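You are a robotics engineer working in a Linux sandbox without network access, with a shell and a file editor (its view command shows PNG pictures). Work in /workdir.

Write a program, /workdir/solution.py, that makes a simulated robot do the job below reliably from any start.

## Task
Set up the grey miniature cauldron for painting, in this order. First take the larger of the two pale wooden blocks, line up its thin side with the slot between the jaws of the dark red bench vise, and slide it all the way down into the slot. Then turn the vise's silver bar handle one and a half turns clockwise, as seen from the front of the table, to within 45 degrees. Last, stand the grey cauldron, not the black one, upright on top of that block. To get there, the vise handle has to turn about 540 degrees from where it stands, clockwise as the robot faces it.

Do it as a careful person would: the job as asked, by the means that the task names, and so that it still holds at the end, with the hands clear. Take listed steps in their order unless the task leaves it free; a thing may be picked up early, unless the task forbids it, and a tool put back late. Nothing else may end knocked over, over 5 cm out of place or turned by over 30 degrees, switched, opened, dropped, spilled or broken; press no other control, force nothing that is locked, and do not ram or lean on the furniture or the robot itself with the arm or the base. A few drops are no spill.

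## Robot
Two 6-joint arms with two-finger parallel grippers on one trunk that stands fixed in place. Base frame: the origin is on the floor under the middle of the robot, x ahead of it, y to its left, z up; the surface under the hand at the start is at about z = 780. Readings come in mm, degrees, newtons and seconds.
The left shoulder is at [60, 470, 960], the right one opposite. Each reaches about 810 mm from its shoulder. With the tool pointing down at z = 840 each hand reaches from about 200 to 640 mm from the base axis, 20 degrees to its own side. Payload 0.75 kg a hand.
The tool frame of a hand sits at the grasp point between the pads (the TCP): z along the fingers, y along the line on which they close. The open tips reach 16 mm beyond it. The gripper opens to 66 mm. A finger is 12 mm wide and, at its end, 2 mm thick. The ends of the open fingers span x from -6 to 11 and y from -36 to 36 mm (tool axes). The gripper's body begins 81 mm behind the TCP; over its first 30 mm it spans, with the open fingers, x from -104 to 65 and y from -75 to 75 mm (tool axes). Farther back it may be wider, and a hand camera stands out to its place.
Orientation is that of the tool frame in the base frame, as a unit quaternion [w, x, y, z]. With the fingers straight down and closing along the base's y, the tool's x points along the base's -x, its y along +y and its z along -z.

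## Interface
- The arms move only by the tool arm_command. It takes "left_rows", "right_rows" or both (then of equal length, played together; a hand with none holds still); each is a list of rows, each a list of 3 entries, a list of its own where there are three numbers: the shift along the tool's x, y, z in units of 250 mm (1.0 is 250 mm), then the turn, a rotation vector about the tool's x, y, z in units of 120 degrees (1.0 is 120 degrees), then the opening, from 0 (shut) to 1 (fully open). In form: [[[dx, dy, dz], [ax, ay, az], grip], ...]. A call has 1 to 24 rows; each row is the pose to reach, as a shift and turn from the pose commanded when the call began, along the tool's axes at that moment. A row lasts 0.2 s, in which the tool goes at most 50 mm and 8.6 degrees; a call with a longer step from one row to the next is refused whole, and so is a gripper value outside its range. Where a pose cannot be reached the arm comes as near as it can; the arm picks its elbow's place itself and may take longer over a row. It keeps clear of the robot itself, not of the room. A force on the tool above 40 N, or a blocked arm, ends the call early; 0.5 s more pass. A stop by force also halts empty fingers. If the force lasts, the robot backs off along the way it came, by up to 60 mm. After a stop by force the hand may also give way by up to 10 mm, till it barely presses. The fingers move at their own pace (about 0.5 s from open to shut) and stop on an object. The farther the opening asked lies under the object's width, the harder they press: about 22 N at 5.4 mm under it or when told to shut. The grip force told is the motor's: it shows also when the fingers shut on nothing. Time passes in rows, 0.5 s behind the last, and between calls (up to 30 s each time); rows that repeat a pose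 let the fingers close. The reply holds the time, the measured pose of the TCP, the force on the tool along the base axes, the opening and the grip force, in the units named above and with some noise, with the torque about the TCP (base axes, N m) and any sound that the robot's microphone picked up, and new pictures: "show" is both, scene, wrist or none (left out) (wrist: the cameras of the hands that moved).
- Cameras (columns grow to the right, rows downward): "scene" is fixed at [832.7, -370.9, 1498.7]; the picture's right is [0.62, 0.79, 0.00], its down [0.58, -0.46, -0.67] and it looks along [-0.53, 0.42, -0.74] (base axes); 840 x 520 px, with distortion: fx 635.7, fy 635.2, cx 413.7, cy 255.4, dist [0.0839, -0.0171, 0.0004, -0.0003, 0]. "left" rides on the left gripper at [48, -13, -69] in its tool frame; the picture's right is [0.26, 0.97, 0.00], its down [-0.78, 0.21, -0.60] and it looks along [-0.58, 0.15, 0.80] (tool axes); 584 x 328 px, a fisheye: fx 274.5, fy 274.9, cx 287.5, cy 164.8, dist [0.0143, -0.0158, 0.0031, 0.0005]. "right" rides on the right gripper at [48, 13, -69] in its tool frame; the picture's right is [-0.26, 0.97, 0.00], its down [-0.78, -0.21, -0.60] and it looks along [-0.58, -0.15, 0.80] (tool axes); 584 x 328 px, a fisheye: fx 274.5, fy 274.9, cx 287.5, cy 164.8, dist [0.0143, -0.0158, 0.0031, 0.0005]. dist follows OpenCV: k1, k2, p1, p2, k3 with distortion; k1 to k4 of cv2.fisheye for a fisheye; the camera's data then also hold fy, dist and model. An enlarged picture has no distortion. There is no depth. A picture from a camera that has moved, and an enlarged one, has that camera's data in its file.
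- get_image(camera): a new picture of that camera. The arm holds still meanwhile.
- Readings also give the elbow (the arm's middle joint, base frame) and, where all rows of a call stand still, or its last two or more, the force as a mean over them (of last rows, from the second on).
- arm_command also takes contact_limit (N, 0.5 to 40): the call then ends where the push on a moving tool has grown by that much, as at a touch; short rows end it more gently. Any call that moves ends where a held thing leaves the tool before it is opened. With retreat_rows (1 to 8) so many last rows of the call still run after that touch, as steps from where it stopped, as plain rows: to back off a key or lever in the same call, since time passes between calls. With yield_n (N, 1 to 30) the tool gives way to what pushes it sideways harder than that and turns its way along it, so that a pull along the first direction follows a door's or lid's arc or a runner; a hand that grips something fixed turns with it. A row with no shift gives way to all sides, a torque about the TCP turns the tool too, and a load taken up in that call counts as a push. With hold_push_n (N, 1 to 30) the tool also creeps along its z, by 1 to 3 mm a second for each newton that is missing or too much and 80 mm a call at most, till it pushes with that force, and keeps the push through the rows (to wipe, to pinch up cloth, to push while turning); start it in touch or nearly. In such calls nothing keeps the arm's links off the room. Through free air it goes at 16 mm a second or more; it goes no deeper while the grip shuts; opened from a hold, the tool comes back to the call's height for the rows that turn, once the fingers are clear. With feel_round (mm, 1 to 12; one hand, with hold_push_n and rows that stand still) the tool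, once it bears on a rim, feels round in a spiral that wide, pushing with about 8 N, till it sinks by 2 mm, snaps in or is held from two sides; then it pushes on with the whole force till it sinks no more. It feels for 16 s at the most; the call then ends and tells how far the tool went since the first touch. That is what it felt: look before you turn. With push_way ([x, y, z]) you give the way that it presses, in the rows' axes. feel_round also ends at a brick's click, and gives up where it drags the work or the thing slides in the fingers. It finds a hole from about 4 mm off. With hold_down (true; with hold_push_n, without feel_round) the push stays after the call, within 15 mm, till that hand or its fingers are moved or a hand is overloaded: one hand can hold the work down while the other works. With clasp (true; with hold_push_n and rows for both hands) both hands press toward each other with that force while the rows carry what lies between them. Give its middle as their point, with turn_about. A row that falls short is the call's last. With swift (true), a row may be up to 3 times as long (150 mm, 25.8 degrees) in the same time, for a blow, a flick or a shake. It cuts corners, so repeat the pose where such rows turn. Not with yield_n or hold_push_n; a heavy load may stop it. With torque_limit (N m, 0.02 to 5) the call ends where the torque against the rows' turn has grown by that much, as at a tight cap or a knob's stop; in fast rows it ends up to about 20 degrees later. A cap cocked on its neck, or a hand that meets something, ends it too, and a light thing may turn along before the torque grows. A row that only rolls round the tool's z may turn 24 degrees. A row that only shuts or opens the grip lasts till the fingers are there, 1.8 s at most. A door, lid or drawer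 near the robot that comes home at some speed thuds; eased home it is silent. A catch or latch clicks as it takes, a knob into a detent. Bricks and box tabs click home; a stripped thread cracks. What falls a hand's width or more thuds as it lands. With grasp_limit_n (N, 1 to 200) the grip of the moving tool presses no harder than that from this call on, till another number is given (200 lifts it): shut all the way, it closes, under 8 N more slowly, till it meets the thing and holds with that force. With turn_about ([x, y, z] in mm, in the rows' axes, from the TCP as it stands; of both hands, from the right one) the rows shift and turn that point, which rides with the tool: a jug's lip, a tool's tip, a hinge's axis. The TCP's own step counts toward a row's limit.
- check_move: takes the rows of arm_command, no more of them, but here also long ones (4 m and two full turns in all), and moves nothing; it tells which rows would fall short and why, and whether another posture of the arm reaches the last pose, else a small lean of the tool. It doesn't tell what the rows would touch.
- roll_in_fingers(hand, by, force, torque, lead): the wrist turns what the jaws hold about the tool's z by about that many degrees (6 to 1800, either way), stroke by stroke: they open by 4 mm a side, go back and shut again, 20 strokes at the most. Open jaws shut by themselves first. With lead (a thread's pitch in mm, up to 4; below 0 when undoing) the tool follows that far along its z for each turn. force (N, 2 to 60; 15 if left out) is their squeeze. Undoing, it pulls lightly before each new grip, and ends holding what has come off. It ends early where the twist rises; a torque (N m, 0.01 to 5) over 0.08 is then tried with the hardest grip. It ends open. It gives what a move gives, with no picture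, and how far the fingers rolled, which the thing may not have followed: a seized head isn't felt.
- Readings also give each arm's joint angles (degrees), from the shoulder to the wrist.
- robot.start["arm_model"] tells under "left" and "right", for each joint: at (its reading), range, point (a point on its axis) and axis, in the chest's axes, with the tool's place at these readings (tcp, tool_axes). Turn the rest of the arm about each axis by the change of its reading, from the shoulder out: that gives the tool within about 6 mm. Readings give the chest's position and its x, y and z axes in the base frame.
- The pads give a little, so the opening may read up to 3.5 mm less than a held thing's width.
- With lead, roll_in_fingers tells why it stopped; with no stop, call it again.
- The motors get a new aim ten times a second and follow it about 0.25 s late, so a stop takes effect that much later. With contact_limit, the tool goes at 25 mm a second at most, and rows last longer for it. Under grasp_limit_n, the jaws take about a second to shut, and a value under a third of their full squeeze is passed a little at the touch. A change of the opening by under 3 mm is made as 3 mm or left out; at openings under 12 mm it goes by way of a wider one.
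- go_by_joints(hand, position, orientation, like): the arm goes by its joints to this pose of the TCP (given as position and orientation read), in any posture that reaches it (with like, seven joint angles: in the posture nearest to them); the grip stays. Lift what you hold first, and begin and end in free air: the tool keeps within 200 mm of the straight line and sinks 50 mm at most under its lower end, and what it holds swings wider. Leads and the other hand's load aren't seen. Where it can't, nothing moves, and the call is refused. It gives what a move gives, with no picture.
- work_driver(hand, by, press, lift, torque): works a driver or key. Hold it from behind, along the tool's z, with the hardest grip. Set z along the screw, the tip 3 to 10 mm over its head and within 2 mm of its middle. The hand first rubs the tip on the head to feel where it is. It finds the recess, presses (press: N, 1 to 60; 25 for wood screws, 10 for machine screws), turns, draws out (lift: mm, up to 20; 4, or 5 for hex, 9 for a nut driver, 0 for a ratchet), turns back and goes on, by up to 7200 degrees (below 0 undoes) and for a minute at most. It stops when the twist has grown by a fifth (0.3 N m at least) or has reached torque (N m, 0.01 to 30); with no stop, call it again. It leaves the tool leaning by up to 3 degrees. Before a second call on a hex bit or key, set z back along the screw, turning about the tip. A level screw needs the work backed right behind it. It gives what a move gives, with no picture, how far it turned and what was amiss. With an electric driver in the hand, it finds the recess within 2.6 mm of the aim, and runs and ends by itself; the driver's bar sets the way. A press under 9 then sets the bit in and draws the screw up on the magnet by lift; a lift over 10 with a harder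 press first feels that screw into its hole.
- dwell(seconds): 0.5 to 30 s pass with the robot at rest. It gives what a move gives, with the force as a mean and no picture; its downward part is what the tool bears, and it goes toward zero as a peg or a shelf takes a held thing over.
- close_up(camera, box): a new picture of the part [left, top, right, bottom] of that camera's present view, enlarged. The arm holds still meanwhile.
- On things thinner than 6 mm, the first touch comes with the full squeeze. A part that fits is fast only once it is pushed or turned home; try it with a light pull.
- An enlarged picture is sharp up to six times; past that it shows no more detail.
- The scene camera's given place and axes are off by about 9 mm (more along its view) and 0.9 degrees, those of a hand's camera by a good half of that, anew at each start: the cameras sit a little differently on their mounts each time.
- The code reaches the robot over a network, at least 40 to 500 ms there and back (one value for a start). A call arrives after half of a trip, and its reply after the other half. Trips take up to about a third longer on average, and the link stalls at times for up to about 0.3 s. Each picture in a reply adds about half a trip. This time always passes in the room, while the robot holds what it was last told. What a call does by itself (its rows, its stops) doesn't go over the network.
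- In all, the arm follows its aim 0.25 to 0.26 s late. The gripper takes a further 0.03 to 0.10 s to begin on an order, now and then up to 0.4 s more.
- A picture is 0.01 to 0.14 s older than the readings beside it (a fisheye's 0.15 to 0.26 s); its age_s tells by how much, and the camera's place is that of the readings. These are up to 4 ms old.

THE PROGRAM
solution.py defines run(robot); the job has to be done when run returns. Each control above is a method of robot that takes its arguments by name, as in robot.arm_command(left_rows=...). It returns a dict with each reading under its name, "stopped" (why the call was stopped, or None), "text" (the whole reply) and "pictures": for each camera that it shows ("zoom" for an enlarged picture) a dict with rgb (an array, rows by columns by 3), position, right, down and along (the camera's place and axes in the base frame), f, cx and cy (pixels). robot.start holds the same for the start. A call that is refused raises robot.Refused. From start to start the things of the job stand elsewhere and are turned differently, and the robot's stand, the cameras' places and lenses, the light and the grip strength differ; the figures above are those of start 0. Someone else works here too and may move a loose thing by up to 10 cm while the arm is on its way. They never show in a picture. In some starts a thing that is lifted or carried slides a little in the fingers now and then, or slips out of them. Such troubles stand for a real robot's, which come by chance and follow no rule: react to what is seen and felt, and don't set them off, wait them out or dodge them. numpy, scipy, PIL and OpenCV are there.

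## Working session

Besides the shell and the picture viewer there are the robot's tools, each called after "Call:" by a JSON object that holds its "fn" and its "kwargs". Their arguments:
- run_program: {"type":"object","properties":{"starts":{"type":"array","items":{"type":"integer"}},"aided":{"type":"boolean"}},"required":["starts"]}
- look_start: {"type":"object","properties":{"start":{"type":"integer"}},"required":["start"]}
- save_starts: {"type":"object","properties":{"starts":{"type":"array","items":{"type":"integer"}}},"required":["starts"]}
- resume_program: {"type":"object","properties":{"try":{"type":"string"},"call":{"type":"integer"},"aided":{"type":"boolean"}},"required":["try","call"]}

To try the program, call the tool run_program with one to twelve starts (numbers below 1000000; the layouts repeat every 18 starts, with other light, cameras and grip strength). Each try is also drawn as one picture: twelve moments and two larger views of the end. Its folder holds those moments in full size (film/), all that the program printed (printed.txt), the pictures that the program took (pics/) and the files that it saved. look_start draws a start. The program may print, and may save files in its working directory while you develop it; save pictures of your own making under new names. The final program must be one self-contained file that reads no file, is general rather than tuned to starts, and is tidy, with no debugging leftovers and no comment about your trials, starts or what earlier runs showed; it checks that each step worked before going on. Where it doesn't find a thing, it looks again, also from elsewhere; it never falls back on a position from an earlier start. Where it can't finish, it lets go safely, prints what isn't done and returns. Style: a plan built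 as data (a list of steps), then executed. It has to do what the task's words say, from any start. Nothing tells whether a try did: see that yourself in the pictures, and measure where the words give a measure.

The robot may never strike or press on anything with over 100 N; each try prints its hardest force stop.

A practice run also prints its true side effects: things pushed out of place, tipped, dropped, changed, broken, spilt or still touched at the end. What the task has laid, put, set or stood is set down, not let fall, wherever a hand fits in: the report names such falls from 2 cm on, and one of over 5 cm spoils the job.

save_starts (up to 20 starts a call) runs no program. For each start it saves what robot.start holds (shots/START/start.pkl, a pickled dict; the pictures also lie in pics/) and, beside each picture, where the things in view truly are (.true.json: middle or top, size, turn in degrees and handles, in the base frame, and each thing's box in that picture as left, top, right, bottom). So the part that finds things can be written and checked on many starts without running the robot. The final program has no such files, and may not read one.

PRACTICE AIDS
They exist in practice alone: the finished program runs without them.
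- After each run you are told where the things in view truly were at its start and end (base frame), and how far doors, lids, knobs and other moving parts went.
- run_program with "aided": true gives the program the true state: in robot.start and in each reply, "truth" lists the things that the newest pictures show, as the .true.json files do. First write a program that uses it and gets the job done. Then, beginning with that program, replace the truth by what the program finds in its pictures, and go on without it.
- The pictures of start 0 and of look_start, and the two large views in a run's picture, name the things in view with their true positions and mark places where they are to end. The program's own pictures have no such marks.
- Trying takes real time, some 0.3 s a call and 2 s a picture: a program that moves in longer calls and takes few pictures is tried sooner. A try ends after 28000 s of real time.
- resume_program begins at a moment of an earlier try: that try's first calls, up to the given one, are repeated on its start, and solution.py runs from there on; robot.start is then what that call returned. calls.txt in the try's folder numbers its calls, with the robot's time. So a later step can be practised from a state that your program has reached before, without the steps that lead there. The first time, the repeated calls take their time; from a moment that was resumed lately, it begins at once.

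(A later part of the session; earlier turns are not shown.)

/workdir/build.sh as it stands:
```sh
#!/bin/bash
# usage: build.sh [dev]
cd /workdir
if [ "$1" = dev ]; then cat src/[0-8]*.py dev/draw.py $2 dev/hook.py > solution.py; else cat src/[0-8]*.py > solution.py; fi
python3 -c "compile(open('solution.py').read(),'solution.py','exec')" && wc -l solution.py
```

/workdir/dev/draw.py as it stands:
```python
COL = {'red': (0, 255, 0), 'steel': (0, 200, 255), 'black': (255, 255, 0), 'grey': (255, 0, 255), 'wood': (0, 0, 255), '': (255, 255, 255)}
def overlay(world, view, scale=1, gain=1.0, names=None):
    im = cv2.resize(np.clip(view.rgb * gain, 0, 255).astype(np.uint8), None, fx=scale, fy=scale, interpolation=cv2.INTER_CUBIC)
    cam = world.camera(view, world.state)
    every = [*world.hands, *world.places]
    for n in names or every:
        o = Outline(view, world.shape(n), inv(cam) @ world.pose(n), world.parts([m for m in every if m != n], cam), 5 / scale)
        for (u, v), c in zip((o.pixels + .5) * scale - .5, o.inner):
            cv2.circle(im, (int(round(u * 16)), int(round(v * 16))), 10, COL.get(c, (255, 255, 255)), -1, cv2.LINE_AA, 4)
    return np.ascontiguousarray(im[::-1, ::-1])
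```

```bash
cd /workdir && ./build.sh && wc -l solution.py && awk 'length>120' solution.py | wc -l && sed -n 1,420p solution.py
```

```text
1492 solution.py
1492 solution.py
0
"""Set up the grey miniature cauldron for painting: block into the vise, handle 1.5 turns, cauldron on the block.

The hands' cameras find the things by matching their shapes to the edges in the pictures. Each match also tells the
errors of the joints and cameras, so the hand is steered by what is seen. PLAN, at the end, lists the steps.
"""
import contextlib
import copy
import functools
import itertools
import math
from typing import Callable, NamedTuple

import cv2
import numpy as np
from scipy.spatial import ConvexHull
from scipy.spatial.transform import Rotation


# ---------------------------------------------------------------- poses (4 x 4; mm and degrees)

X, Y, Z = np.eye(3)


def pose(place=(0, 0, 0), turn=(0, 0, 0)):
    T = np.eye(4)
    T[:3, :3] = cv2.Rodrigues(np.radians(np.asarray(turn, float)))[0]
    T[:3, 3] = place
    return T


def frame(place, axes):
    T = pose(place)
    T[:3, :3] = Rotation.from_matrix(np.array(axes, float).T).as_matrix()
    return T


def inv(T):
    U = np.eye(4)
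    U[:3, :3] = T[:3, :3].T
    U[:3, 3] = -T[:3, :3].T @ T[:3, 3]
    return U


def apply(T, points):
    return np.asarray(points, float) @ T[:3, :3].T + T[:3, 3]


def turn_of(T):
    return np.degrees(Rotation.from_matrix(T[:3, :3]).as_rotvec())


def yaw_of(T):
    return math.degrees(math.atan2(T[1, 0] - T[0, 1], T[0, 0] + T[1, 1]))


def tilt_of(T):
    return math.degrees(math.acos(np.clip(T[2, 2], -1, 1)))


def change(A, B):
    """The shift and turn that lead from pose A to pose B, in the axes of A."""
    D = inv(A) @ B
    return np.r_[D[:3, 3], turn_of(D)]


def nudged(T, by):
    """T shifted, and turned about its own origin, in the outer axes."""
    U = pose(turn=by[3:]) @ T
    U[:3, 3] = T[:3, 3] + by[:3]
    return U


def blend(A, B, share):
    by = change(A, B) * share
    return A @ pose(by[:3], by[3:])


def raised(T, height):
    return pose((0, 0, height)) @ T


def aimed(place, lean=0.0, heading=0.0):
    """Tool pose: fingers down, leaned forward by `lean`, then swung to `heading` about the vertical."""
    return pose(place, (0, 0, heading)) @ pose(turn=(0, 180 - lean, 0))


def wrap(angle, period=360.0):
    return (angle + period / 2) % period - period / 2


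def unit(v):
    return v / np.maximum(np.linalg.norm(v, axis=-1, keepdims=True), 1e-9)


def grid(*spans):
    return np.array(list(itertools.product(*spans)), float)


def sigmoid(x):
    return 1 / (1 + np.exp(-np.clip(x, -30, 30)))


# ---------------------------------------------------------------- shapes of the things

BALL = unit(np.array([d for d in grid(*[(-1, 0, 1)] * 3) if d.any()]))


class Part:
    """A convex body of one material: the hull of `points`, grown by `rounding`."""

    def __init__(self, points, material, rounding=0.0, creases=(), rough=False):
        self.points = np.asarray(points, float)
        self.material, self.rounding, self.creases, self.rough = material, rounding, creases, rough
        grown = (self.points[:, None] + rounding * BALL).reshape(-1, 3) if rounding else self.points
        self.planes = np.unique(ConvexHull(grown).equations.round(4), axis=0)
        self.middle = self.points.mean(0)
        self.radius = np.linalg.norm(self.points - self.middle, axis=1).max() + rounding

    def moved(self, T):
        part = copy.copy(self)
        part.points, part.middle, part.planes = apply(T, self.points), apply(T, self.middle), self.planes @ inv(T)
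        return part

    def distance(self, points):
        return (points @ self.planes[:, :3].T + self.planes[:, 3]).max(-1)

    def entry(self, rays):
        """How far from the origin each ray enters the body; infinite where it misses."""
        found = np.full(len(rays), np.inf)
        near = self.middle @ self.middle - (rays @ self.middle) ** 2 < self.radius ** 2
        slope = rays[near] @ self.planes[:, :3].T
        at = -self.planes[:, 3] / np.where(np.abs(slope) < 1e-9, 1e-9, slope)
        first = np.where(slope < 0, at, -np.inf).max(1)
        last = np.where(slope >= 0, at, np.inf).min(1)
        found[near] = np.where((first < last) & (first > 0), first, np.inf)
        return found

    def edges(self, spacing):
        """Outline and creases as seen from the origin: rows of point, tangent, outward normal, is-a-crease."""
        ahead = unit(self.middle)
        side = unit(np.cross(ahead, np.eye(3)[np.argmin(np.abs(ahead))]))
        depth = self.points @ ahead
        if self.rough or depth.min() < 1:
            return np.zeros((0, 10))
        flat = self.points @ np.column_stack([side, np.cross(ahead, side)]) / depth[:, None]
        ring = cv2.convexHull((flat * 1000).astype(np.float32), returnPoints=False).ravel()
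        pairs = list(zip(ring, np.roll(ring, -1)))
        known = {frozenset(pair) for pair in pairs}
        pairs = np.array(pairs + [pair for pair in self.creases if frozenset(pair) not in known])
        a, b = self.points[pairs[:, 0]], self.points[pairs[:, 1]]
        ends = np.cumsum(np.linalg.norm(unit(a) - unit(b), axis=1))
        at = np.arange(spacing / 2, ends[-1], spacing)
        k = np.searchsorted(ends, at)
        share = 1 - (ends[k] - at) / np.diff(ends, prepend=0)[k]
        normal = unit(np.cross(b, a))[k]
        points = a[k] + (b - a)[k] * share[:, None] + self.rounding * normal
        return np.column_stack([points, unit(b - a)[k], normal, k >= len(ring)])


def moved(parts, T):
    return [part.moved(T) for part in parts]


def box(x, y, z, material, rounding=0.0, **more):
    return Part(grid(*[(min(s) + rounding, max(s) - rounding) for s in (x, y, z)]), material, rounding, **more)


def lathe(profile, material, axis=2, middle=(0, 0, 0), rounding=0.0, sides=12):
    """A round body from pairs of radius and height along the given axis."""
    a = np.linspace(0, 2 * np.pi, sides, endpoint=False)
    rings = [np.column_stack([r * np.cos(a), r * np.sin(a), np.full(sides, h)]) for r, h in profile]
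    return Part(np.roll(np.vstack(rings), axis + 1, axis=1) + middle, material, rounding)


@functools.lru_cache(maxsize=None)
def gripper(gap):
    """The two fingers at this opening, the gripper's body and the wrist, in the tool frame."""
    wedge = np.array([(-1.8, -.1, 15.6), (8.2, -.1, 15.6), (-1.8, 1.2, 15.6), (8.2, 1.2, 15.6),
                      (-20.4, 5, -37.7), (18, 4.5, -37.7), (-18, 20, -37.7), (19.6, 22.6, -37.7)])
    knuckle = np.vstack([grid((-28, 31), (6, 31), (-60, -48)), grid((-19, 19), (4, 22), (-35,))])
    fingers = [Part((points + (0, gap / 2, 0)) * (1, side, 1), 'black', rough=points is knuckle)
               for side in (-1, 1) for points in (wedge, knuckle)]
    return fingers + [box((-104, 65), (-75, 75), (-111, -81), 'black', rough=True),
                      box((-45, 45), (-45, 45), (-240, -111), 'black', rough=True)]


FINGERTIP = np.array([3.2, 0, 15.6])

# The vise's frame lies on the table under the middle of the slot; x points from the handle to the fixed jaw.
SLOT_FLOOR, JAW_TOP = 30.0, 61.6
HUB = np.array([-123.0, 0, 44.0])
JAW_TRAVEL = 3.0 / 360
ARCH = [(11.9 * math.cos(a), 44 + 11.9 * math.sin(a)) for a in np.radians(np.linspace(20, 160, 9))]
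VISE = [box((-45.7, 48.5), (-49.6, 49.6), (0, 7.6), 'red', 1.9),
        box((13.3, 44.1), (-31.5, 31.5), (4, 33), 'red', 2),
        box((18.7, 43.2), (-31, 31), (28, 61), 'red', 1.2),
        box((16.1, 18.7), (-31.8, 31.8), (33.7, JAW_TOP), 'steel'),
        box((-75.7, 20), (-23.7, 23.7), (8, SLOT_FLOOR), 'red', 2),
        Part([(x, y, z) for x in (-74.8, -62.1) for y, z in ARCH + [(-17.6, 29), (17.6, 29)]], 'red', 1),
        *[box((-58.8, 15), (side * 23.2, side * 25.8), (24.6, 30), 'steel') for side in (-1, 1)],
        *[lathe([(4.7, 7), (4.7, 11.3)], 'steel', 2, at) for at in grid((-34.1, 36.8), (-39, 39), (0,))]]
JAW = [box((-34.3, -18.7), (-31.3, 31.3), (30, 60.8), 'red', 1.5),
       box((-39.1, -19.2), (-32.1, 32.1), (20, 34), 'red', 2),
       box((-18.7, -16.1), (-31.8, 31.8), (33.7, JAW_TOP), 'steel'),
       lathe([(5.2, -114), (5.2, -28)], 'steel', 0, HUB * (0, 0, 1)),
       lathe([(7.9, -130.9), (7.9, -113.2)], 'steel', 0, HUB * (0, 0, 1), sides=16)]
HANDLE = [lathe([(3, -30.5), (3, 30.5)], 'steel', 1),
          *[lathe([(5.1, side * 30.3), (5.1, side * 37.7)], 'black', 1) for side in (-1, 1)]]

# The block's thin side is along its x. The cauldron's lugs are along its y and one foot is on its x.
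BLOCK_HALF = np.array([12.5, 20, 20])
BLOCK = [box(*zip(-BLOCK_HALF, BLOCK_HALF), 'wood',
             creases=[(i, i | bit) for i in range(8) for bit in (1, 2, 4) if not i & bit])]
POT_HALF, FOOT_RADIUS, RIM_HEIGHT = 24.0, 15.3, 22.4
UNDERSIDE = -14 * Z
RIM = np.array([apply(pose(turn=Z * a), (24.8, 0, RIM_HEIGHT)) for a in range(0, 361, 20)])
POT_MARKS = [*[box((-3.2, 3.2), (side * 23, side * 30.4), (14.1, 21), 'grey', 1.2) for side in (-1, 1)],
             *[lathe([(1.4, -POT_HALF), (4.2, -15)], 'grey', 2, apply(pose(turn=Z * a), X * FOOT_RADIUS))
               for a in (0, 120, 240)]]
POT = [lathe([(13.2, -18), (20.6, -15), (22.9, -12), (25.9, -8), (27.8, -4), (28.8, 0), (29, 4), (28.2, 8),
              (26.6, 12), (24, 16)], 'grey', sides=32),
       lathe([(22.6, 14), (23.5, 21.2)], 'grey', sides=24),
       lathe([(20.2, 21.2), (20.2, 21.4)], 'hollow', sides=32),
       *[Part(ends, 'grey', 1.5) for ends in zip(RIM, RIM[1:])], *POT_MARKS]
SHAPES = {'vise': VISE, 'jaw': JAW, 'handle': HANDLE, 'block': BLOCK, 'cauldron': POT}


# ---------------------------------------------------------------- matching shapes to pictures

def sample(image, pixels):
    return cv2.remap(image, pixels.astype(np.float32), None, cv2.INTER_LINEAR, borderMode=cv2.BORDER_REPLICATE)


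def sharpness(difference, total):
    """From 0 to 1: how clearly two colours differ, given their difference and their sum."""
    contrast = (difference ** 2).sum(-1) / (total.sum(-1) / 760 + .05)
    return contrast / (contrast + 16 ** 2)


class View:
    """One picture. `mount` is its camera's given pose on `carrier`, the hand that bears it."""

    def __init__(self, picture, carrier, carrier_pose, balance=1.0):
        self.data, self.carrier, self.focal = picture, carrier, picture['f']
        self.rgb = (picture['rgb'] * balance).astype(np.float32)
        self.soft = cv2.GaussianBlur(self.rgb, (0, 0), self.focal / 275)
        self.mount = inv(carrier_pose) @ frame(picture['position'], [picture[k] for k in ('right', 'down', 'along')])
        self.fisheye = picture.get('model') == 'fisheye'

    def pixels(self, points):
        k = self.data.get('dist', np.zeros(4))
        if self.fisheye:
            off = np.maximum(np.hypot(points[..., 0], points[..., 1]), 1e-9)
            angle = np.arctan2(off, points[..., 2])
            xy = points[..., :2] * (angle * np.polyval([*k[::-1], 1], angle ** 2) / off)[..., None]
        else:
            xy = points[..., :2] / np.maximum(points[..., 2:], 1e-3)
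            xy = xy * np.polyval([k[1], k[0], 1], np.minimum((xy * xy).sum(-1, keepdims=True), 2))
        return xy * [self.focal, self.data.get('fy', self.focal)] + [self.data['cx'], self.data['cy']]

    def busy(self):
        """From 0 to 1 for each pixel: how sharply the colour changes there."""
        slopes = [cv2.Sobel(self.soft, -1, dx, 1 - dx, scale=self.focal / 700) for dx in (0, 1)]
        return sharpness(np.concatenate(slopes, -1), 2 * self.soft)

    def shows(self, pixels, margin=4):
        height, width = self.rgb.shape[:2]
        u, v = np.abs(pixels[..., 0] - width / 2), np.abs(pixels[..., 1] - height / 2)
        inside = (u < width / 2 - margin) & (v < height / 2 - margin)
        return inside & (np.hypot(u, v) < .49 * width) if self.fisheye else inside


def white_balance(view, carrier_pose):
    """The gains that give the bare table top in front of a hand its usual colour."""
    bare = grid(np.arange(340, 481, 10), carrier_pose[1, 3] + np.arange(-100, 101, 10), (TABLE,))
    at = view.pixels(apply(inv(carrier_pose @ view.mount), bare))[None]
    return np.array([178, 142, 100]) / np.maximum(np.median(sample(view.rgb, at)[view.shows(at)], axis=0), 20)


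def looks_like(material, colours):
    """How well pixel colours suit a material, from 0 to 1."""
    r, g, b = np.moveaxis(colours, -1, 0)
    red = sigmoid((np.minimum(r - g, r - 2 * g + b) / (r + g + 12) - .09) / .025)
    warmth = (r - b) / (r + b + 12)
    if material == 'red':
        return red
    if material == 'black':
        return sigmoid((80 - np.maximum(r, b)) / 10) * (1 - .7 * red)
    if material == 'grey':
        return .25 + .75 * sigmoid((.2 - warmth) / .03)
    if material == 'wood':
        return sigmoid((warmth - .06) / .03) * sigmoid((r - 45) / 8) * (1 - .7 * red)
    return 1 - .7 * red


class Outline:
    """The edges that a shape at pose T (in the camera's frame) would show, with `others` standing around it.

    Where the shape's `colour` in this light is known, it takes the place of what its materials usually look like.
    """

    def __init__(self, view, parts, T, others=(), spacing=4.0, most=None, colour=None):
        self.view, self.colour = view, colour
        parts = moved(parts, T)
        each = [part.edges(spacing / view.focal) for part in parts]
        edges = np.column_stack([np.vstack(each), np.repeat(np.arange(len(each)), [len(e) for e in each])])
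        edges = edges[view.shows(view.pixels(edges[:, :3]))]
        points, normals, crease, owner = edges[:, :3], edges[:, 6:9], edges[:, 9] > 0, edges[:, 10]
        far = np.linalg.norm(points, axis=1)
        aside = normals * np.maximum(far * 1.5 / view.focal, .4)[:, None]
        rays = unit(np.vstack([points - aside, points + aside, points]))
        everything = parts + list(others)
        hits = np.array([part.entry(rays) for part in everything]).reshape(len(everything), 3, len(points))
        depth = hits.min(0)
        first = np.where(np.isinf(depth), -1, hits.argmin(0))
        inner, outer = np.array([part.material for part in everything] + [''])[first[:2]]
        free = (depth[2] > far - .6) | ((first[2] == owner) & ~crease)
        bordering = (first[0] == owner) & (inner != outer) & ((depth[1] > far - 2) | (first[1] < len(parts)))
        keep = np.flatnonzero(free & (crease | bordering))
        if most and len(keep) > most:
            keep = keep[np.linspace(0, len(keep) - 1, most).astype(int)]
        self.points, self.inner, self.outer = points[keep], inner[keep], outer[keep]
        self.pixels = view.pixels(self.points)
        self.along = unit(view.pixels(self.points + .05 * edges[keep, 3:6]) - self.pixels)
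        self.across = self.along[:, ::-1] * (1, -1)
        outward = view.pixels(self.points + .05 * normals[keep]) - self.pixels
        self.across *= np.sign((outward * self.across).sum(1))[:, None]

    def __len__(self):
        return len(self.points)

    def slopes(self, T):
        """By how many pixels each edge moves across itself as the shape at T shifts or turns along its axes."""
        tried = [apply(T @ pose(d[:3], d[3:]) @ inv(T), self.points) for d in np.eye(6) * .01]
        return ((self.view.pixels(np.array(tried)) - self.pixels) * self.across).sum(-1).T / .01

    def evidence(self, inside, outside, near_inside, near_outside):
        """From 0 to 1: a sharp change of colour, with the right materials on its two sides."""
        score = sharpness(near_inside - near_outside, near_inside + near_outside)
        if self.colour is not None:
            unlike = np.linalg.norm(np.log((np.array([inside, outside]) + 15) / (self.colour + 15)), axis=-1)
            return score * sigmoid((unlike[1] - unlike[0] - .1) / .08)
        for a, b in set(zip(self.inner, self.outer)):
            k = (self.inner == a) & (self.outer == b)
            score[k] *= looks_like(a, inside[k])
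            if b:
                score[k] *= looks_like(b, outside[k])
            elif a in ('red', 'black'):
                score[k] *= 1 - .85 * looks_like(a, outside[k])
        return score

    def sweep(self, shifts):
        """How well the outline fits at each of these shifts (camera axes)."""
        at = self.view.pixels(self.points[:, None] + shifts)
        step = self.across[:, None] * self.view.focal / 110
        inside, outside = sample(self.view.soft, at - step), sample(self.view.soft, at + step)
        return (self.evidence(inside, outside, inside, outside) * self.view.shows(at)).mean(0)

    def plainness(self, shifts=np.zeros((1, 3))):
        """At each of these shifts, from 0 to 1: how free of other edges the faces within the outline are."""
        pairs = [(np.roll(self.points, len(self) // k, 0), share) for k in (2, 3, 5) for share in (.3, .5)]
        points = np.vstack([self.points + (other - self.points) * share for other, share in pairs])
        room = np.linalg.norm(unit(points)[:, None] - unit(self.points), axis=-1).min(1) * np.linalg.norm(points[0])
        points = points[room >= min(6, np.quantile(room, .9))]
        points = points[::len(points) // 24 + 1]
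        return sigmoid((.33 - sample(self.view.busy, self.view.pixels(points[:, None] + shifts)).mean(0)) / .04)

    def crossings(self, reach):
        """The picture's edges up to `reach` pixels across the outline: their offsets and their evidence."""
        steps = np.arange(-reach - 3.5, reach + 3.51, .5)
        at = self.pixels[:, None] + steps[:, None] * self.across[:, None]
        c = sum(sample(self.view.rgb, at + k * self.along[:, None]) for k in (-1.5, 0, 1.5)) / 3
        slope = np.linalg.norm(c[:, 4:-8] - c[:, 8:-4], axis=-1)
        before, here, after = slope[:, :-2], slope[:, 1:-1], slope[:, 2:]
        offsets = steps[7:-7] + np.clip((before - after) / np.minimum(before - 2 * here + after, -1e-6), -1, 1) / 4
        score = self.evidence(c[:, 2:-12], c[:, 12:-2], c[:, 5:-9], c[:, 9:-5])
        return offsets, score * (here >= before) * (here > after) * self.view.shows(at[:, 7:-7], 2)


FEWEST_EDGES = 15


def refine(view, parts, prior, cov, T, others):
    """Pull pose T onto the picture's edges, under a Gaussian prior. Returns the quality, pose and covariance."""
    weight = np.linalg.inv(cov)
    reaches, spare = [5, 3, 2, 1.2], 6
    while reaches:
        outline = Outline(view, parts, T, others, 4 * max(1, view.focal / 600))
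        if len(outline) < FEWEST_EDGES:
            return 0.0, T, cov
        scale = view.focal / np.median(np.linalg.norm(outline.points, axis=1))
        reach = max(3, reaches[0] * scale)
        offsets, score = outline.crossings(reach)
        slopes, by, away = outline.slopes(T), np.zeros(6), change(prior, T)
        for width in np.geomspace(reach / 2, max(.9, reach / 4), 8):
            gain = score / (1 + ((offsets - (slopes @ by)[:, None]) / width) ** 2) ** 2
            wanted = offsets[np.arange(len(outline)), gain.argmax(1)]
            pull = slopes.T * gain.max(1) / (2 * max(width, .4 * scale)) ** 2
            certainty = pull @ slopes + weight
            by = np.linalg.solve(certainty, pull @ wanted - weight @ away)
        T = T @ pose(by[:3], by[3:])
        if spare and np.abs(slopes @ by).max() > reach / 5:
            spare -= 1
        else:
            reaches.pop(0)
    return gain.max(1).mean(), T, np.linalg.inv(certainty)


def locate(view, parts, prior, cov, others):
    """Match a shape that is about at `prior`: try shifts across and along the line of sight, and refine the best."""
    outline = Outline(view, parts, prior, others, most=100)
    if len(outline) < FEWEST_EDGES:
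        return 0.0, prior, cov
    middle = outline.points.mean(0)
    far, axes = np.linalg.norm(middle), np.linalg.svd(middle[None])[2]
    lever = np.radians(np.cross(np.eye(3), apply(inv(prior), middle))).T
    effect = axes @ prior[:3, :3] @ np.hstack([np.eye(3), lever])
    spread = effect @ cov @ effect.T + .3 * np.eye(3)
    across, along = spread[1:, 1:], np.linalg.inv(spread)[0, 0] ** -.5
```

```bash
cd /workdir && sed -n 420,800p solution.py
```

```text
    across, along = spread[1:, 1:], np.linalg.inv(spread)[0, 0] ** -.5
    count = min(25, int(3.5 * math.sqrt(np.linalg.eigvalsh(across)[-1]) * 180 / far))
    shifts = grid(*[np.arange(-count, count + 1) * far / 180] * 2)
    oddness = (shifts @ np.linalg.inv(across) * shifts).sum(1)
    scores = outline.sweep(shifts @ axes[1:]) * (1 - .012 * oddness)
    best = shifts[scores.argmax()]
    rest = np.where(np.linalg.norm(shifts - best, axis=1) > 3, scores, 0)
    picks = [best, shifts[rest.argmax()]] if rest.max() > .7 * scores.max() else [best]
    starts = [cov @ effect[1:].T @ np.linalg.solve(across, shift) for shift in picks]
    if along > far / 35:
        starts += [starts[0] + cov @ effect.T @ np.linalg.solve(spread, X * depth) for depth in (-along, along)]
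    fits = [refine(view, parts, prior, cov, prior @ pose(by[:3], by[3:]), others) for by in starts]
    return max(fits, key=lambda fit: fit[0])


# ---------------------------------------------------------------- the arms

class Chain:
    """Kinematics of one arm, from the robot's own arm model."""

    def __init__(self, start, side):
        model = start['arm_model'][side]
        chest = frame(start['chest position'], start['chest axes'])
        self.used = [i for i, (low, high) in enumerate(model['range']) if high > low]
        self.rest, self.ranges, points, axes = (np.array(model[k], float)[self.used]
                                                for k in ('at', 'range', 'point', 'axis'))
        self.points, self.axes = apply(chest, points), unit(axes) @ chest[:3, :3].T
        self.tip = chest @ frame(model['tcp'], model['tool_axes'])
        self.hand = 1 if side == 'right' else -1

    def links(self, joints):
        T, links = np.eye(4), []
        for axis, point, angle in zip(self.axes, self.points, joints - self.rest):
            step = pose(turn=axis * angle)
            step[:3, 3] = point - step[:3, :3] @ point
            T = T @ step
            links.append(T)
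        return np.array(links)

    def tool(self, joints):
        return self.links(joints)[-1] @ self.tip

    def solve(self, T, joints):
        """The joint angles near `joints` that put the tool at T, or None."""
        weights = np.array([1, 1, 1, 4, 4, 4.0])
        for _ in range(40):
            links = self.links(joints)
            now = links[-1] @ self.tip
            error = np.r_[T[:3, 3] - now[:3, 3], turn_of(T @ inv(now))] * weights
            if np.abs(error).max() < .02:
                return joints
            axes = np.einsum('kij,kj->ki', links[:, :3, :3], self.axes)
            points = np.einsum('kij,kj->ki', links[:, :3, :3], self.points) + links[:, :3, 3]
            slopes = np.hstack([np.radians(np.cross(axes, now[:3, 3] - points)), axes]) * weights
            step = np.linalg.solve(slopes @ slopes.T + 1e-3 * np.eye(6), slopes @ error)
            joints = joints + step * min(1, 25 / np.abs(step).max())
        return None

    def posture(self, T):
        """The joint angles for T with the elbow up and the wrist bent downward, or None."""
        way = apply(T, (0, 0, -200)) - self.points[1]
        waist = self.hand * math.degrees(math.atan2(way[1], way[0]))
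        roll = wrap(waist - self.hand * yaw_of(T @ inv(aimed((0, 0, 0)))))
        joints = self.solve(T, np.array([waist, 25, 85, 0, 60, roll]))
        if joints is None:
            return None
        if joints[4] < 0:
            joints = joints * (1, 1, 1, 1, -1, 1) + (0, 0, 0, 180, 0, 180)
        joints = self.solve(T, wrap(joints))
        return joints if self.allows(joints) else None

    def allows(self, joints):
        return (joints is not None and joints[2] > 30
                and np.all(joints > self.ranges[:, 0] + 4) and np.all(joints < self.ranges[:, 1] - 4))

    def strain(self, joints):
        """Zero for a comfortable posture; it grows as the elbow or the wrist straightens or a joint nears its end."""
        ends = np.minimum(joints - self.ranges[:, 0], self.ranges[:, 1] - joints).min()
        return sum(max(0, lack) ** 2 for lack in ((62 - joints[2]) / 12, (32 - joints[4]) / 10, (35 - ends) / 20))


class Hand:
    """One arm. Each joint rests short of its aim by a sag and by friction; both are learned and made up for."""
    WIDEST = 66.0
    SAG = (.05, 1.55, .55, 0, .1, 0)
    FRICTION = (.12, 1.35, .15, .15, .2, .1)
    SLACK = np.array([.04, .05, .07, .2, .2, .3])

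    def __init__(self, robot, side):
        self.robot, self.side, self.chain = robot, side, Chain(robot.start, side)
        self.outward, self.way = -self.chain.hand, np.ones(6)
        self.opening = self.asked = 1.0
        self.trail = np.column_stack([self.SAG, self.FRICTION])
        self.doubt = np.array([np.diag([.3, .1]) ** 2] * 6)
        self.note(robot.start)
        self.aim, self.seen_at = self.read, self.joints

    def note(self, reply):
        w, x, y, z = reply[self.side + '_orientation']
        self.read = frame(reply[self.side + '_position'], Rotation.from_quat([x, y, z, w]).as_matrix().T)
        told = np.array(reply[self.side + '_joint angles'], float)[self.chain.used]
        solved = self.chain.solve(self.read, told)
        self.joints = told if solved is None or np.abs(solved - told).max() > 3 else solved
        self.gap = reply[self.side + '_finger_gap']

    def crept(self, shift):
        """Take note that the arm has come to rest a little off its last reading."""
        joints = self.chain.solve(pose(shift) @ self.read, self.joints)
        if joints is not None:
            self.read, self.joints = pose(shift) @ self.read, joints

    def jump(self, joints):
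        """Go to a posture through free air by the robot's own joint move, which also makes the aim known."""
        T = self.chain.tool(joints)
        like = np.zeros(7)
        like[self.chain.used] = joints
        self.way = np.where(joints < self.joints, -1.0, 1.0)
        reply = self.robot.go_by_joints(hand=self.side, position=T[:3, 3].tolist(), like=like.tolist(),
                                        orientation=np.roll(Rotation.from_matrix(T[:3, :3]).as_quat(), 1).tolist())
        self.note(self.robot.dwell(seconds=.6))
        self.aim = self.read if reply['stopped'] else T
        return not reply['stopped']

    def follow(self, postures, free=True):
        """Run through joint postures, one a row. Returns False if the arm was stopped."""
        aims, last, way = [], self.joints, self.way
        for joints in postures:
            moving = np.abs(joints - last) > self.SLACK
            before, way = way, np.where(moving, np.sign(joints - last), way)
            lead = way * self.trail[:, 1] - self.trail[:, 0]
            if not aims and way[1] != before[1]:
                aims.append(self.chain.tool(last + lead))
            aims.append(self.chain.tool(joints + lead))
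            last = np.where(moving, joints, last)
        self.way = way
        done = self.command(aims + aims[-1:])
        if done and free:
            self.learn(self.joints - (postures[-1] + lead))
        return done

    def learn(self, lags):
        for j, lag in enumerate(lags):
            seen = np.array([1, -self.way[j]])
            doubt = self.doubt[j] + np.diag([.12, .02]) ** 2
            gain = doubt @ seen / (seen @ doubt @ seen + .1 ** 2)
            self.trail[j] += gain * np.clip(lag - seen @ self.trail[j], -1.5, 1.5)
            self.doubt[j] = doubt - np.outer(gain, seen @ doubt)
        self.trail[:, 1] = np.clip(self.trail[:, 1], 0, np.array(self.FRICTION) + .5)

    def command(self, aims):
        """Send the tool through these aims, in rows no longer than the robot takes. False if it was stopped."""
        rows = []
        for A, B in zip([self.aim] + aims, aims):
            by = change(A, B)
            count = int(max(np.linalg.norm(by[:3]) / 48, np.linalg.norm(by[3:]) / 8.2)) + 1
            rows += [blend(A, B, (k + 1) / count) for k in range(count)]
        while rows:
            batch, rows = rows[:24], rows[24:]
            steps = [change(self.aim, T) for T in batch]
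            lines = [[(s[:3] / 250).tolist(), (s[3:] / 120).tolist(), self.opening] for s in steps]
            reply = self.robot.arm_command(**{self.side + '_rows': lines})
            self.note(reply)
            self.aim, self.asked = batch[-1], self.opening
            if reply['stopped']:
                self.aim = self.read
                self.doubt[:, 0, 0] += .3 ** 2
                return False
        return True

    def inch(self, swing=0.0, sink=0.0):
        """Swing the aim about the first joint and let it sink; neither turns the sticky shoulder joint back."""
        waist = pose(self.chain.points[0])
        return self.command([raised(waist @ pose(turn=Z * swing) @ inv(waist) @ self.aim, -sink)] * 2)

    def open_to(self, gap):
        self.opening = float(np.clip(gap / self.WIDEST, 0, 1))
        return self.command([self.aim] * 2)


# ---------------------------------------------------------------- what is known of the hands and the things

TABLE = 780.0
GOOD_MATCH = {'vise': .28, 'handle': .3, 'block': .3, 'cauldron': .26, 'left': .65, 'right': .65}
CELL = 50.0


class World:
    """A Gaussian belief about the errors of the joints and cameras and about the poses of the things."""
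    MISMATCH = np.diag([.3, .3, .3, .25, .25, .25]) ** 2
    PLAY = np.array([.15, .2, .25, .6, .45, .6])

    def __init__(self, hands):
        self.hands, self.places = hands, {}
        names = list(hands) + [side + ' camera' for side in hands] + list(SHAPES)
        self.slots = {name: slice(6 * i, 6 * i + 6) for i, name in enumerate(names)}
        self.state, self.cov = np.zeros(6 * len(names)), np.zeros((6 * len(names),) * 2)
        for side in hands:
            self.loosen(side, (.8, .8, 1, 2.5, 2.5, 3))
            self.loosen(side + ' camera', (3.5, 3.5, 4.5, .35, .35, .35))

    def copy(self):
        twin = copy.copy(self)
        twin.places, twin.state, twin.cov = dict(self.places), self.state.copy(), self.cov.copy()
        return twin

    def loosen(self, name, spread):
        self.cov[self.slots[name], self.slots[name]] += np.diag(spread) ** 2

    def put(self, name, T, parent, spread):
        """Take the thing to be at T in the frame of `parent`, give or take `spread`."""
        slot = self.slots[name]
        self.places[name] = parent, T
        self.state[slot] = self.cov[slot] = self.cov[:, slot] = 0
        self.loosen(name, spread)
        if name == 'vise':
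            self.places.setdefault('jaw', ('vise', np.eye(4)))

    def hand_over(self, name, parent, spread):
        """From now on the thing, where it is, goes with another parent."""
        self.put(name, self.within(name, parent), parent, spread)

    def pose(self, name, state=None):
        state = self.state if state is None else state
        if name == 'base':
            return np.eye(4)
        if name in self.hands:
            return self.hands[name].chain.tool(self.hands[name].joints + state[self.slots[name]])
        parent, T = self.places[name]
        return self.pose(parent, state) @ nudged(T, state[self.slots[name]])

    def within(self, name, other):
        return inv(self.pose(other)) @ self.pose(name)

    def camera(self, view, state):
        return self.pose(view.carrier, state) @ nudged(view.mount, state[self.slots[view.carrier + ' camera']])

    def shape(self, name):
        return gripper(self.hands[name].gap) if name in self.hands else SHAPES[name]

    def held_by(self, side):
        return [name for name, (parent, _) in self.places.items() if parent == side]

    def parts(self, names, origin=np.eye(4)):
        return [part for name in names for part in moved(self.shape(name), inv(origin) @ self.pose(name))]

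    def drift(self):
        """The gears have play, so the joints' errors change a little with each move."""
        for side, hand in self.hands.items():
            travel = np.abs(hand.joints - hand.seen_at)
            self.loosen(side, self.PLAY * np.clip(travel / 8 + travel.max() / 40, .12, 1))
            hand.seen_at = hand.joints

    def others(self, view, *names):
        """The parts of everything else, as the camera of this view has them."""
        return self.parts([n for n in [*self.hands, *self.places] if n not in names], self.camera(view, self.state))

    def exposed(self, view, name):
        """The share of a thing that is in the picture and isn't hidden by something else."""
        points = np.vstack([part.points for part in self.parts([name], self.camera(view, self.state))])
        depth = np.min([part.entry(unit(points)) for part in self.others(view, name)], axis=0)
        return np.mean(view.shows(view.pixels(points)) & (depth > np.linalg.norm(points, axis=1) - 1))

    def measure(self, view, name):
        """Match a thing in a picture and, if it fits, learn from it. Returns the quality of the fit."""
        def seen(state):
            return inv(self.camera(view, state)) @ self.pose(name, state)

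        prior = seen(self.state)
        slopes = np.column_stack([change(prior, seen(self.state + d)) for d in np.eye(len(self.state)) * .01]) / .01
        cov = slopes @ self.cov @ slopes.T + self.MISMATCH
        names = [name, 'jaw'] if name == 'vise' else [name]
        parts = self.parts(names, self.pose(name))
        quality, T, remaining = locate(view, parts, prior, cov, self.others(view, *names))
        if quality >= GOOD_MATCH[name]:
            gain, by = self.cov @ slopes.T @ np.linalg.inv(cov), np.zeros(len(self.state))
            for _ in range(3):
                by = gain @ (change(seen(self.state + by), T) + slopes @ by)
            self.state, self.cov = self.state + by, self.cov - gain @ (cov - remaining) @ gain.T
        return quality

    def solidity(self, view, name):
        """From 0 to 1: whether a thing shows edges nearly all round, and plain faces between them."""
        outline = Outline(view, self.parts([name], self.camera(view, self.state)), np.eye(4), self.others(view, name))
        if len(outline) < FEWEST_EDGES:
            return 0.0
        evidence = outline.crossings(max(1, .8 * view.focal / np.linalg.norm(outline.points[0])))[1].max(1)
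        return sigmoid((np.mean(evidence > .3) - .68) / .05) * outline.plainness()[0]

    def spin(self, view, name, parts, axis, angles, swatch=None):
        """Turn the belief of a thing about one of its axes, to the angle at which these parts of it show best.

        `swatch` is a point of the thing that has the same colour in the picture as those parts.
        """
        T = inv(self.camera(view, self.state)) @ self.pose(name)
        colour = None if swatch is None else sample(view.soft, view.pixels(apply(T, [[swatch]])))[0, 0]
        others = self.others(view, name) + moved([part for part in SHAPES[name] if part not in parts], T)
        scale = view.focal / np.linalg.norm(T[:3, 3])

        def score(angle):
            outline = Outline(view, parts, T @ pose(turn=axis * angle), others, max(2, scale), colour=colour)
            return (outline.crossings(max(2, 1.2 * scale))[1].max(1) - .4).sum() if len(outline) else 0

        parent, rest = self.places[name]
        self.places[name] = parent, rest @ pose(turn=axis * max(angles, key=score))
        turn = np.r_[0, 0, 0, rest[:3, :3] @ axis * 4]
        self.cov[self.slots[name], self.slots[name]] += np.outer(turn, turn)

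    def candidates(self, view, parts, stances, parent, cells, count):
        """The best poses (in the frame of `parent`) of a shape in any of `stances`, in squares around `cells`."""
        ground = inv(self.camera(view, self.state)) @ self.pose(parent)
        span = np.arange(-CELL / 2, CELL / 2, 2.5)
        shifts, found = grid(span, span, (0,)), []
        for cell in cells:
            at = view.pixels(apply(ground, cell + shifts + stances[0][:3, 3] * (0, 0, 1)))[None]
            if (looks_like(parts[0].material, sample(view.soft, at)) * view.shows(at)).max() < .6:
                continue
            for stance in stances:
                outline = Outline(view, parts, ground @ pose(cell) @ stance, most=56)
                if len(outline) >= FEWEST_EDGES:
                    moves = shifts @ ground[:3, :3].T
                    scores = outline.sweep(moves) * (outline.plainness(moves) if parts == BLOCK else 1)
                    found.append((scores.max(), pose(cell + shifts[scores.argmax()]) @ stance))
        best = []
        for _, T in sorted(found, key=lambda f: -f[0]):
            if sum(np.linalg.norm(T[:3, 3] - U[:3, 3]) < 20 for U in best) < 2:
                best.append(T)
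        return best[:count]


# ---------------------------------------------------------------- looking and moving

EMPTY_GAP = 22.0
LOOSE_HEIGHT = 50.0
WAY_ROOM = 24.0


class Trouble(Exception):
    """A step can't be finished."""


def apart(A, B):
    """How far two poses of the hand are apart sideways, a degree of turn counting as a millimetre."""
    return np.linalg.norm(A[:2, 3] - B[:2, 3]) + np.linalg.norm(change(A, B)[3:])


def skin(parts):
    """Points spread over the surfaces of these parts."""
    return np.vstack([part.points if len(part.points) > 12 else
                      np.vstack([np.linspace(a, b, 7) for a, b in itertools.combinations(part.points, 2)])
                      for part in parts])


def nearest(points, parts, limit):
    for part in parts:
        near = points[np.linalg.norm(points - part.middle, axis=1) < part.radius + max(limit, 0)]
        if len(near):
            limit = min(limit, part.distance(near).min())
    return limit


class Cell:
    """The robot at its table: pictures that update the belief, and moves that rely on it."""

    def __init__(self, robot):
        self.robot = robot
        self.hands = {side: Hand(robot, side) for side in ('left', 'right')}
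        self.lenses = {side: View(robot.start['pictures'][side], side, hand.read) for side, hand in self.hands.items()}
        self.balances = {side: 1.0 for side in self.hands}
        self.world, self.last_seen = World(self.hands), {}

    def picture(self, hand, around=None, size=0.0):
        """A view from a hand's camera; with `around`, an enlargement of `size` mm round that point."""
        lens = self.lenses[hand.side]
        if around is None:
            picture = self.robot.get_image(camera=hand.side)['pictures'][hand.side]
        else:
            point = apply(inv(self.world.camera(lens, self.world.state)), around)
            limits = np.array(lens.rgb.shape[1::-1])
            half = min(lens.focal * size / np.linalg.norm(point), limits.min() - 2) / 2
            middle = np.clip(lens.pixels(point), half + 1, limits - half - 1)
            reply = self.robot.close_up(camera=hand.side, box=[int(v) for v in np.r_[middle - half, middle + half]])
```

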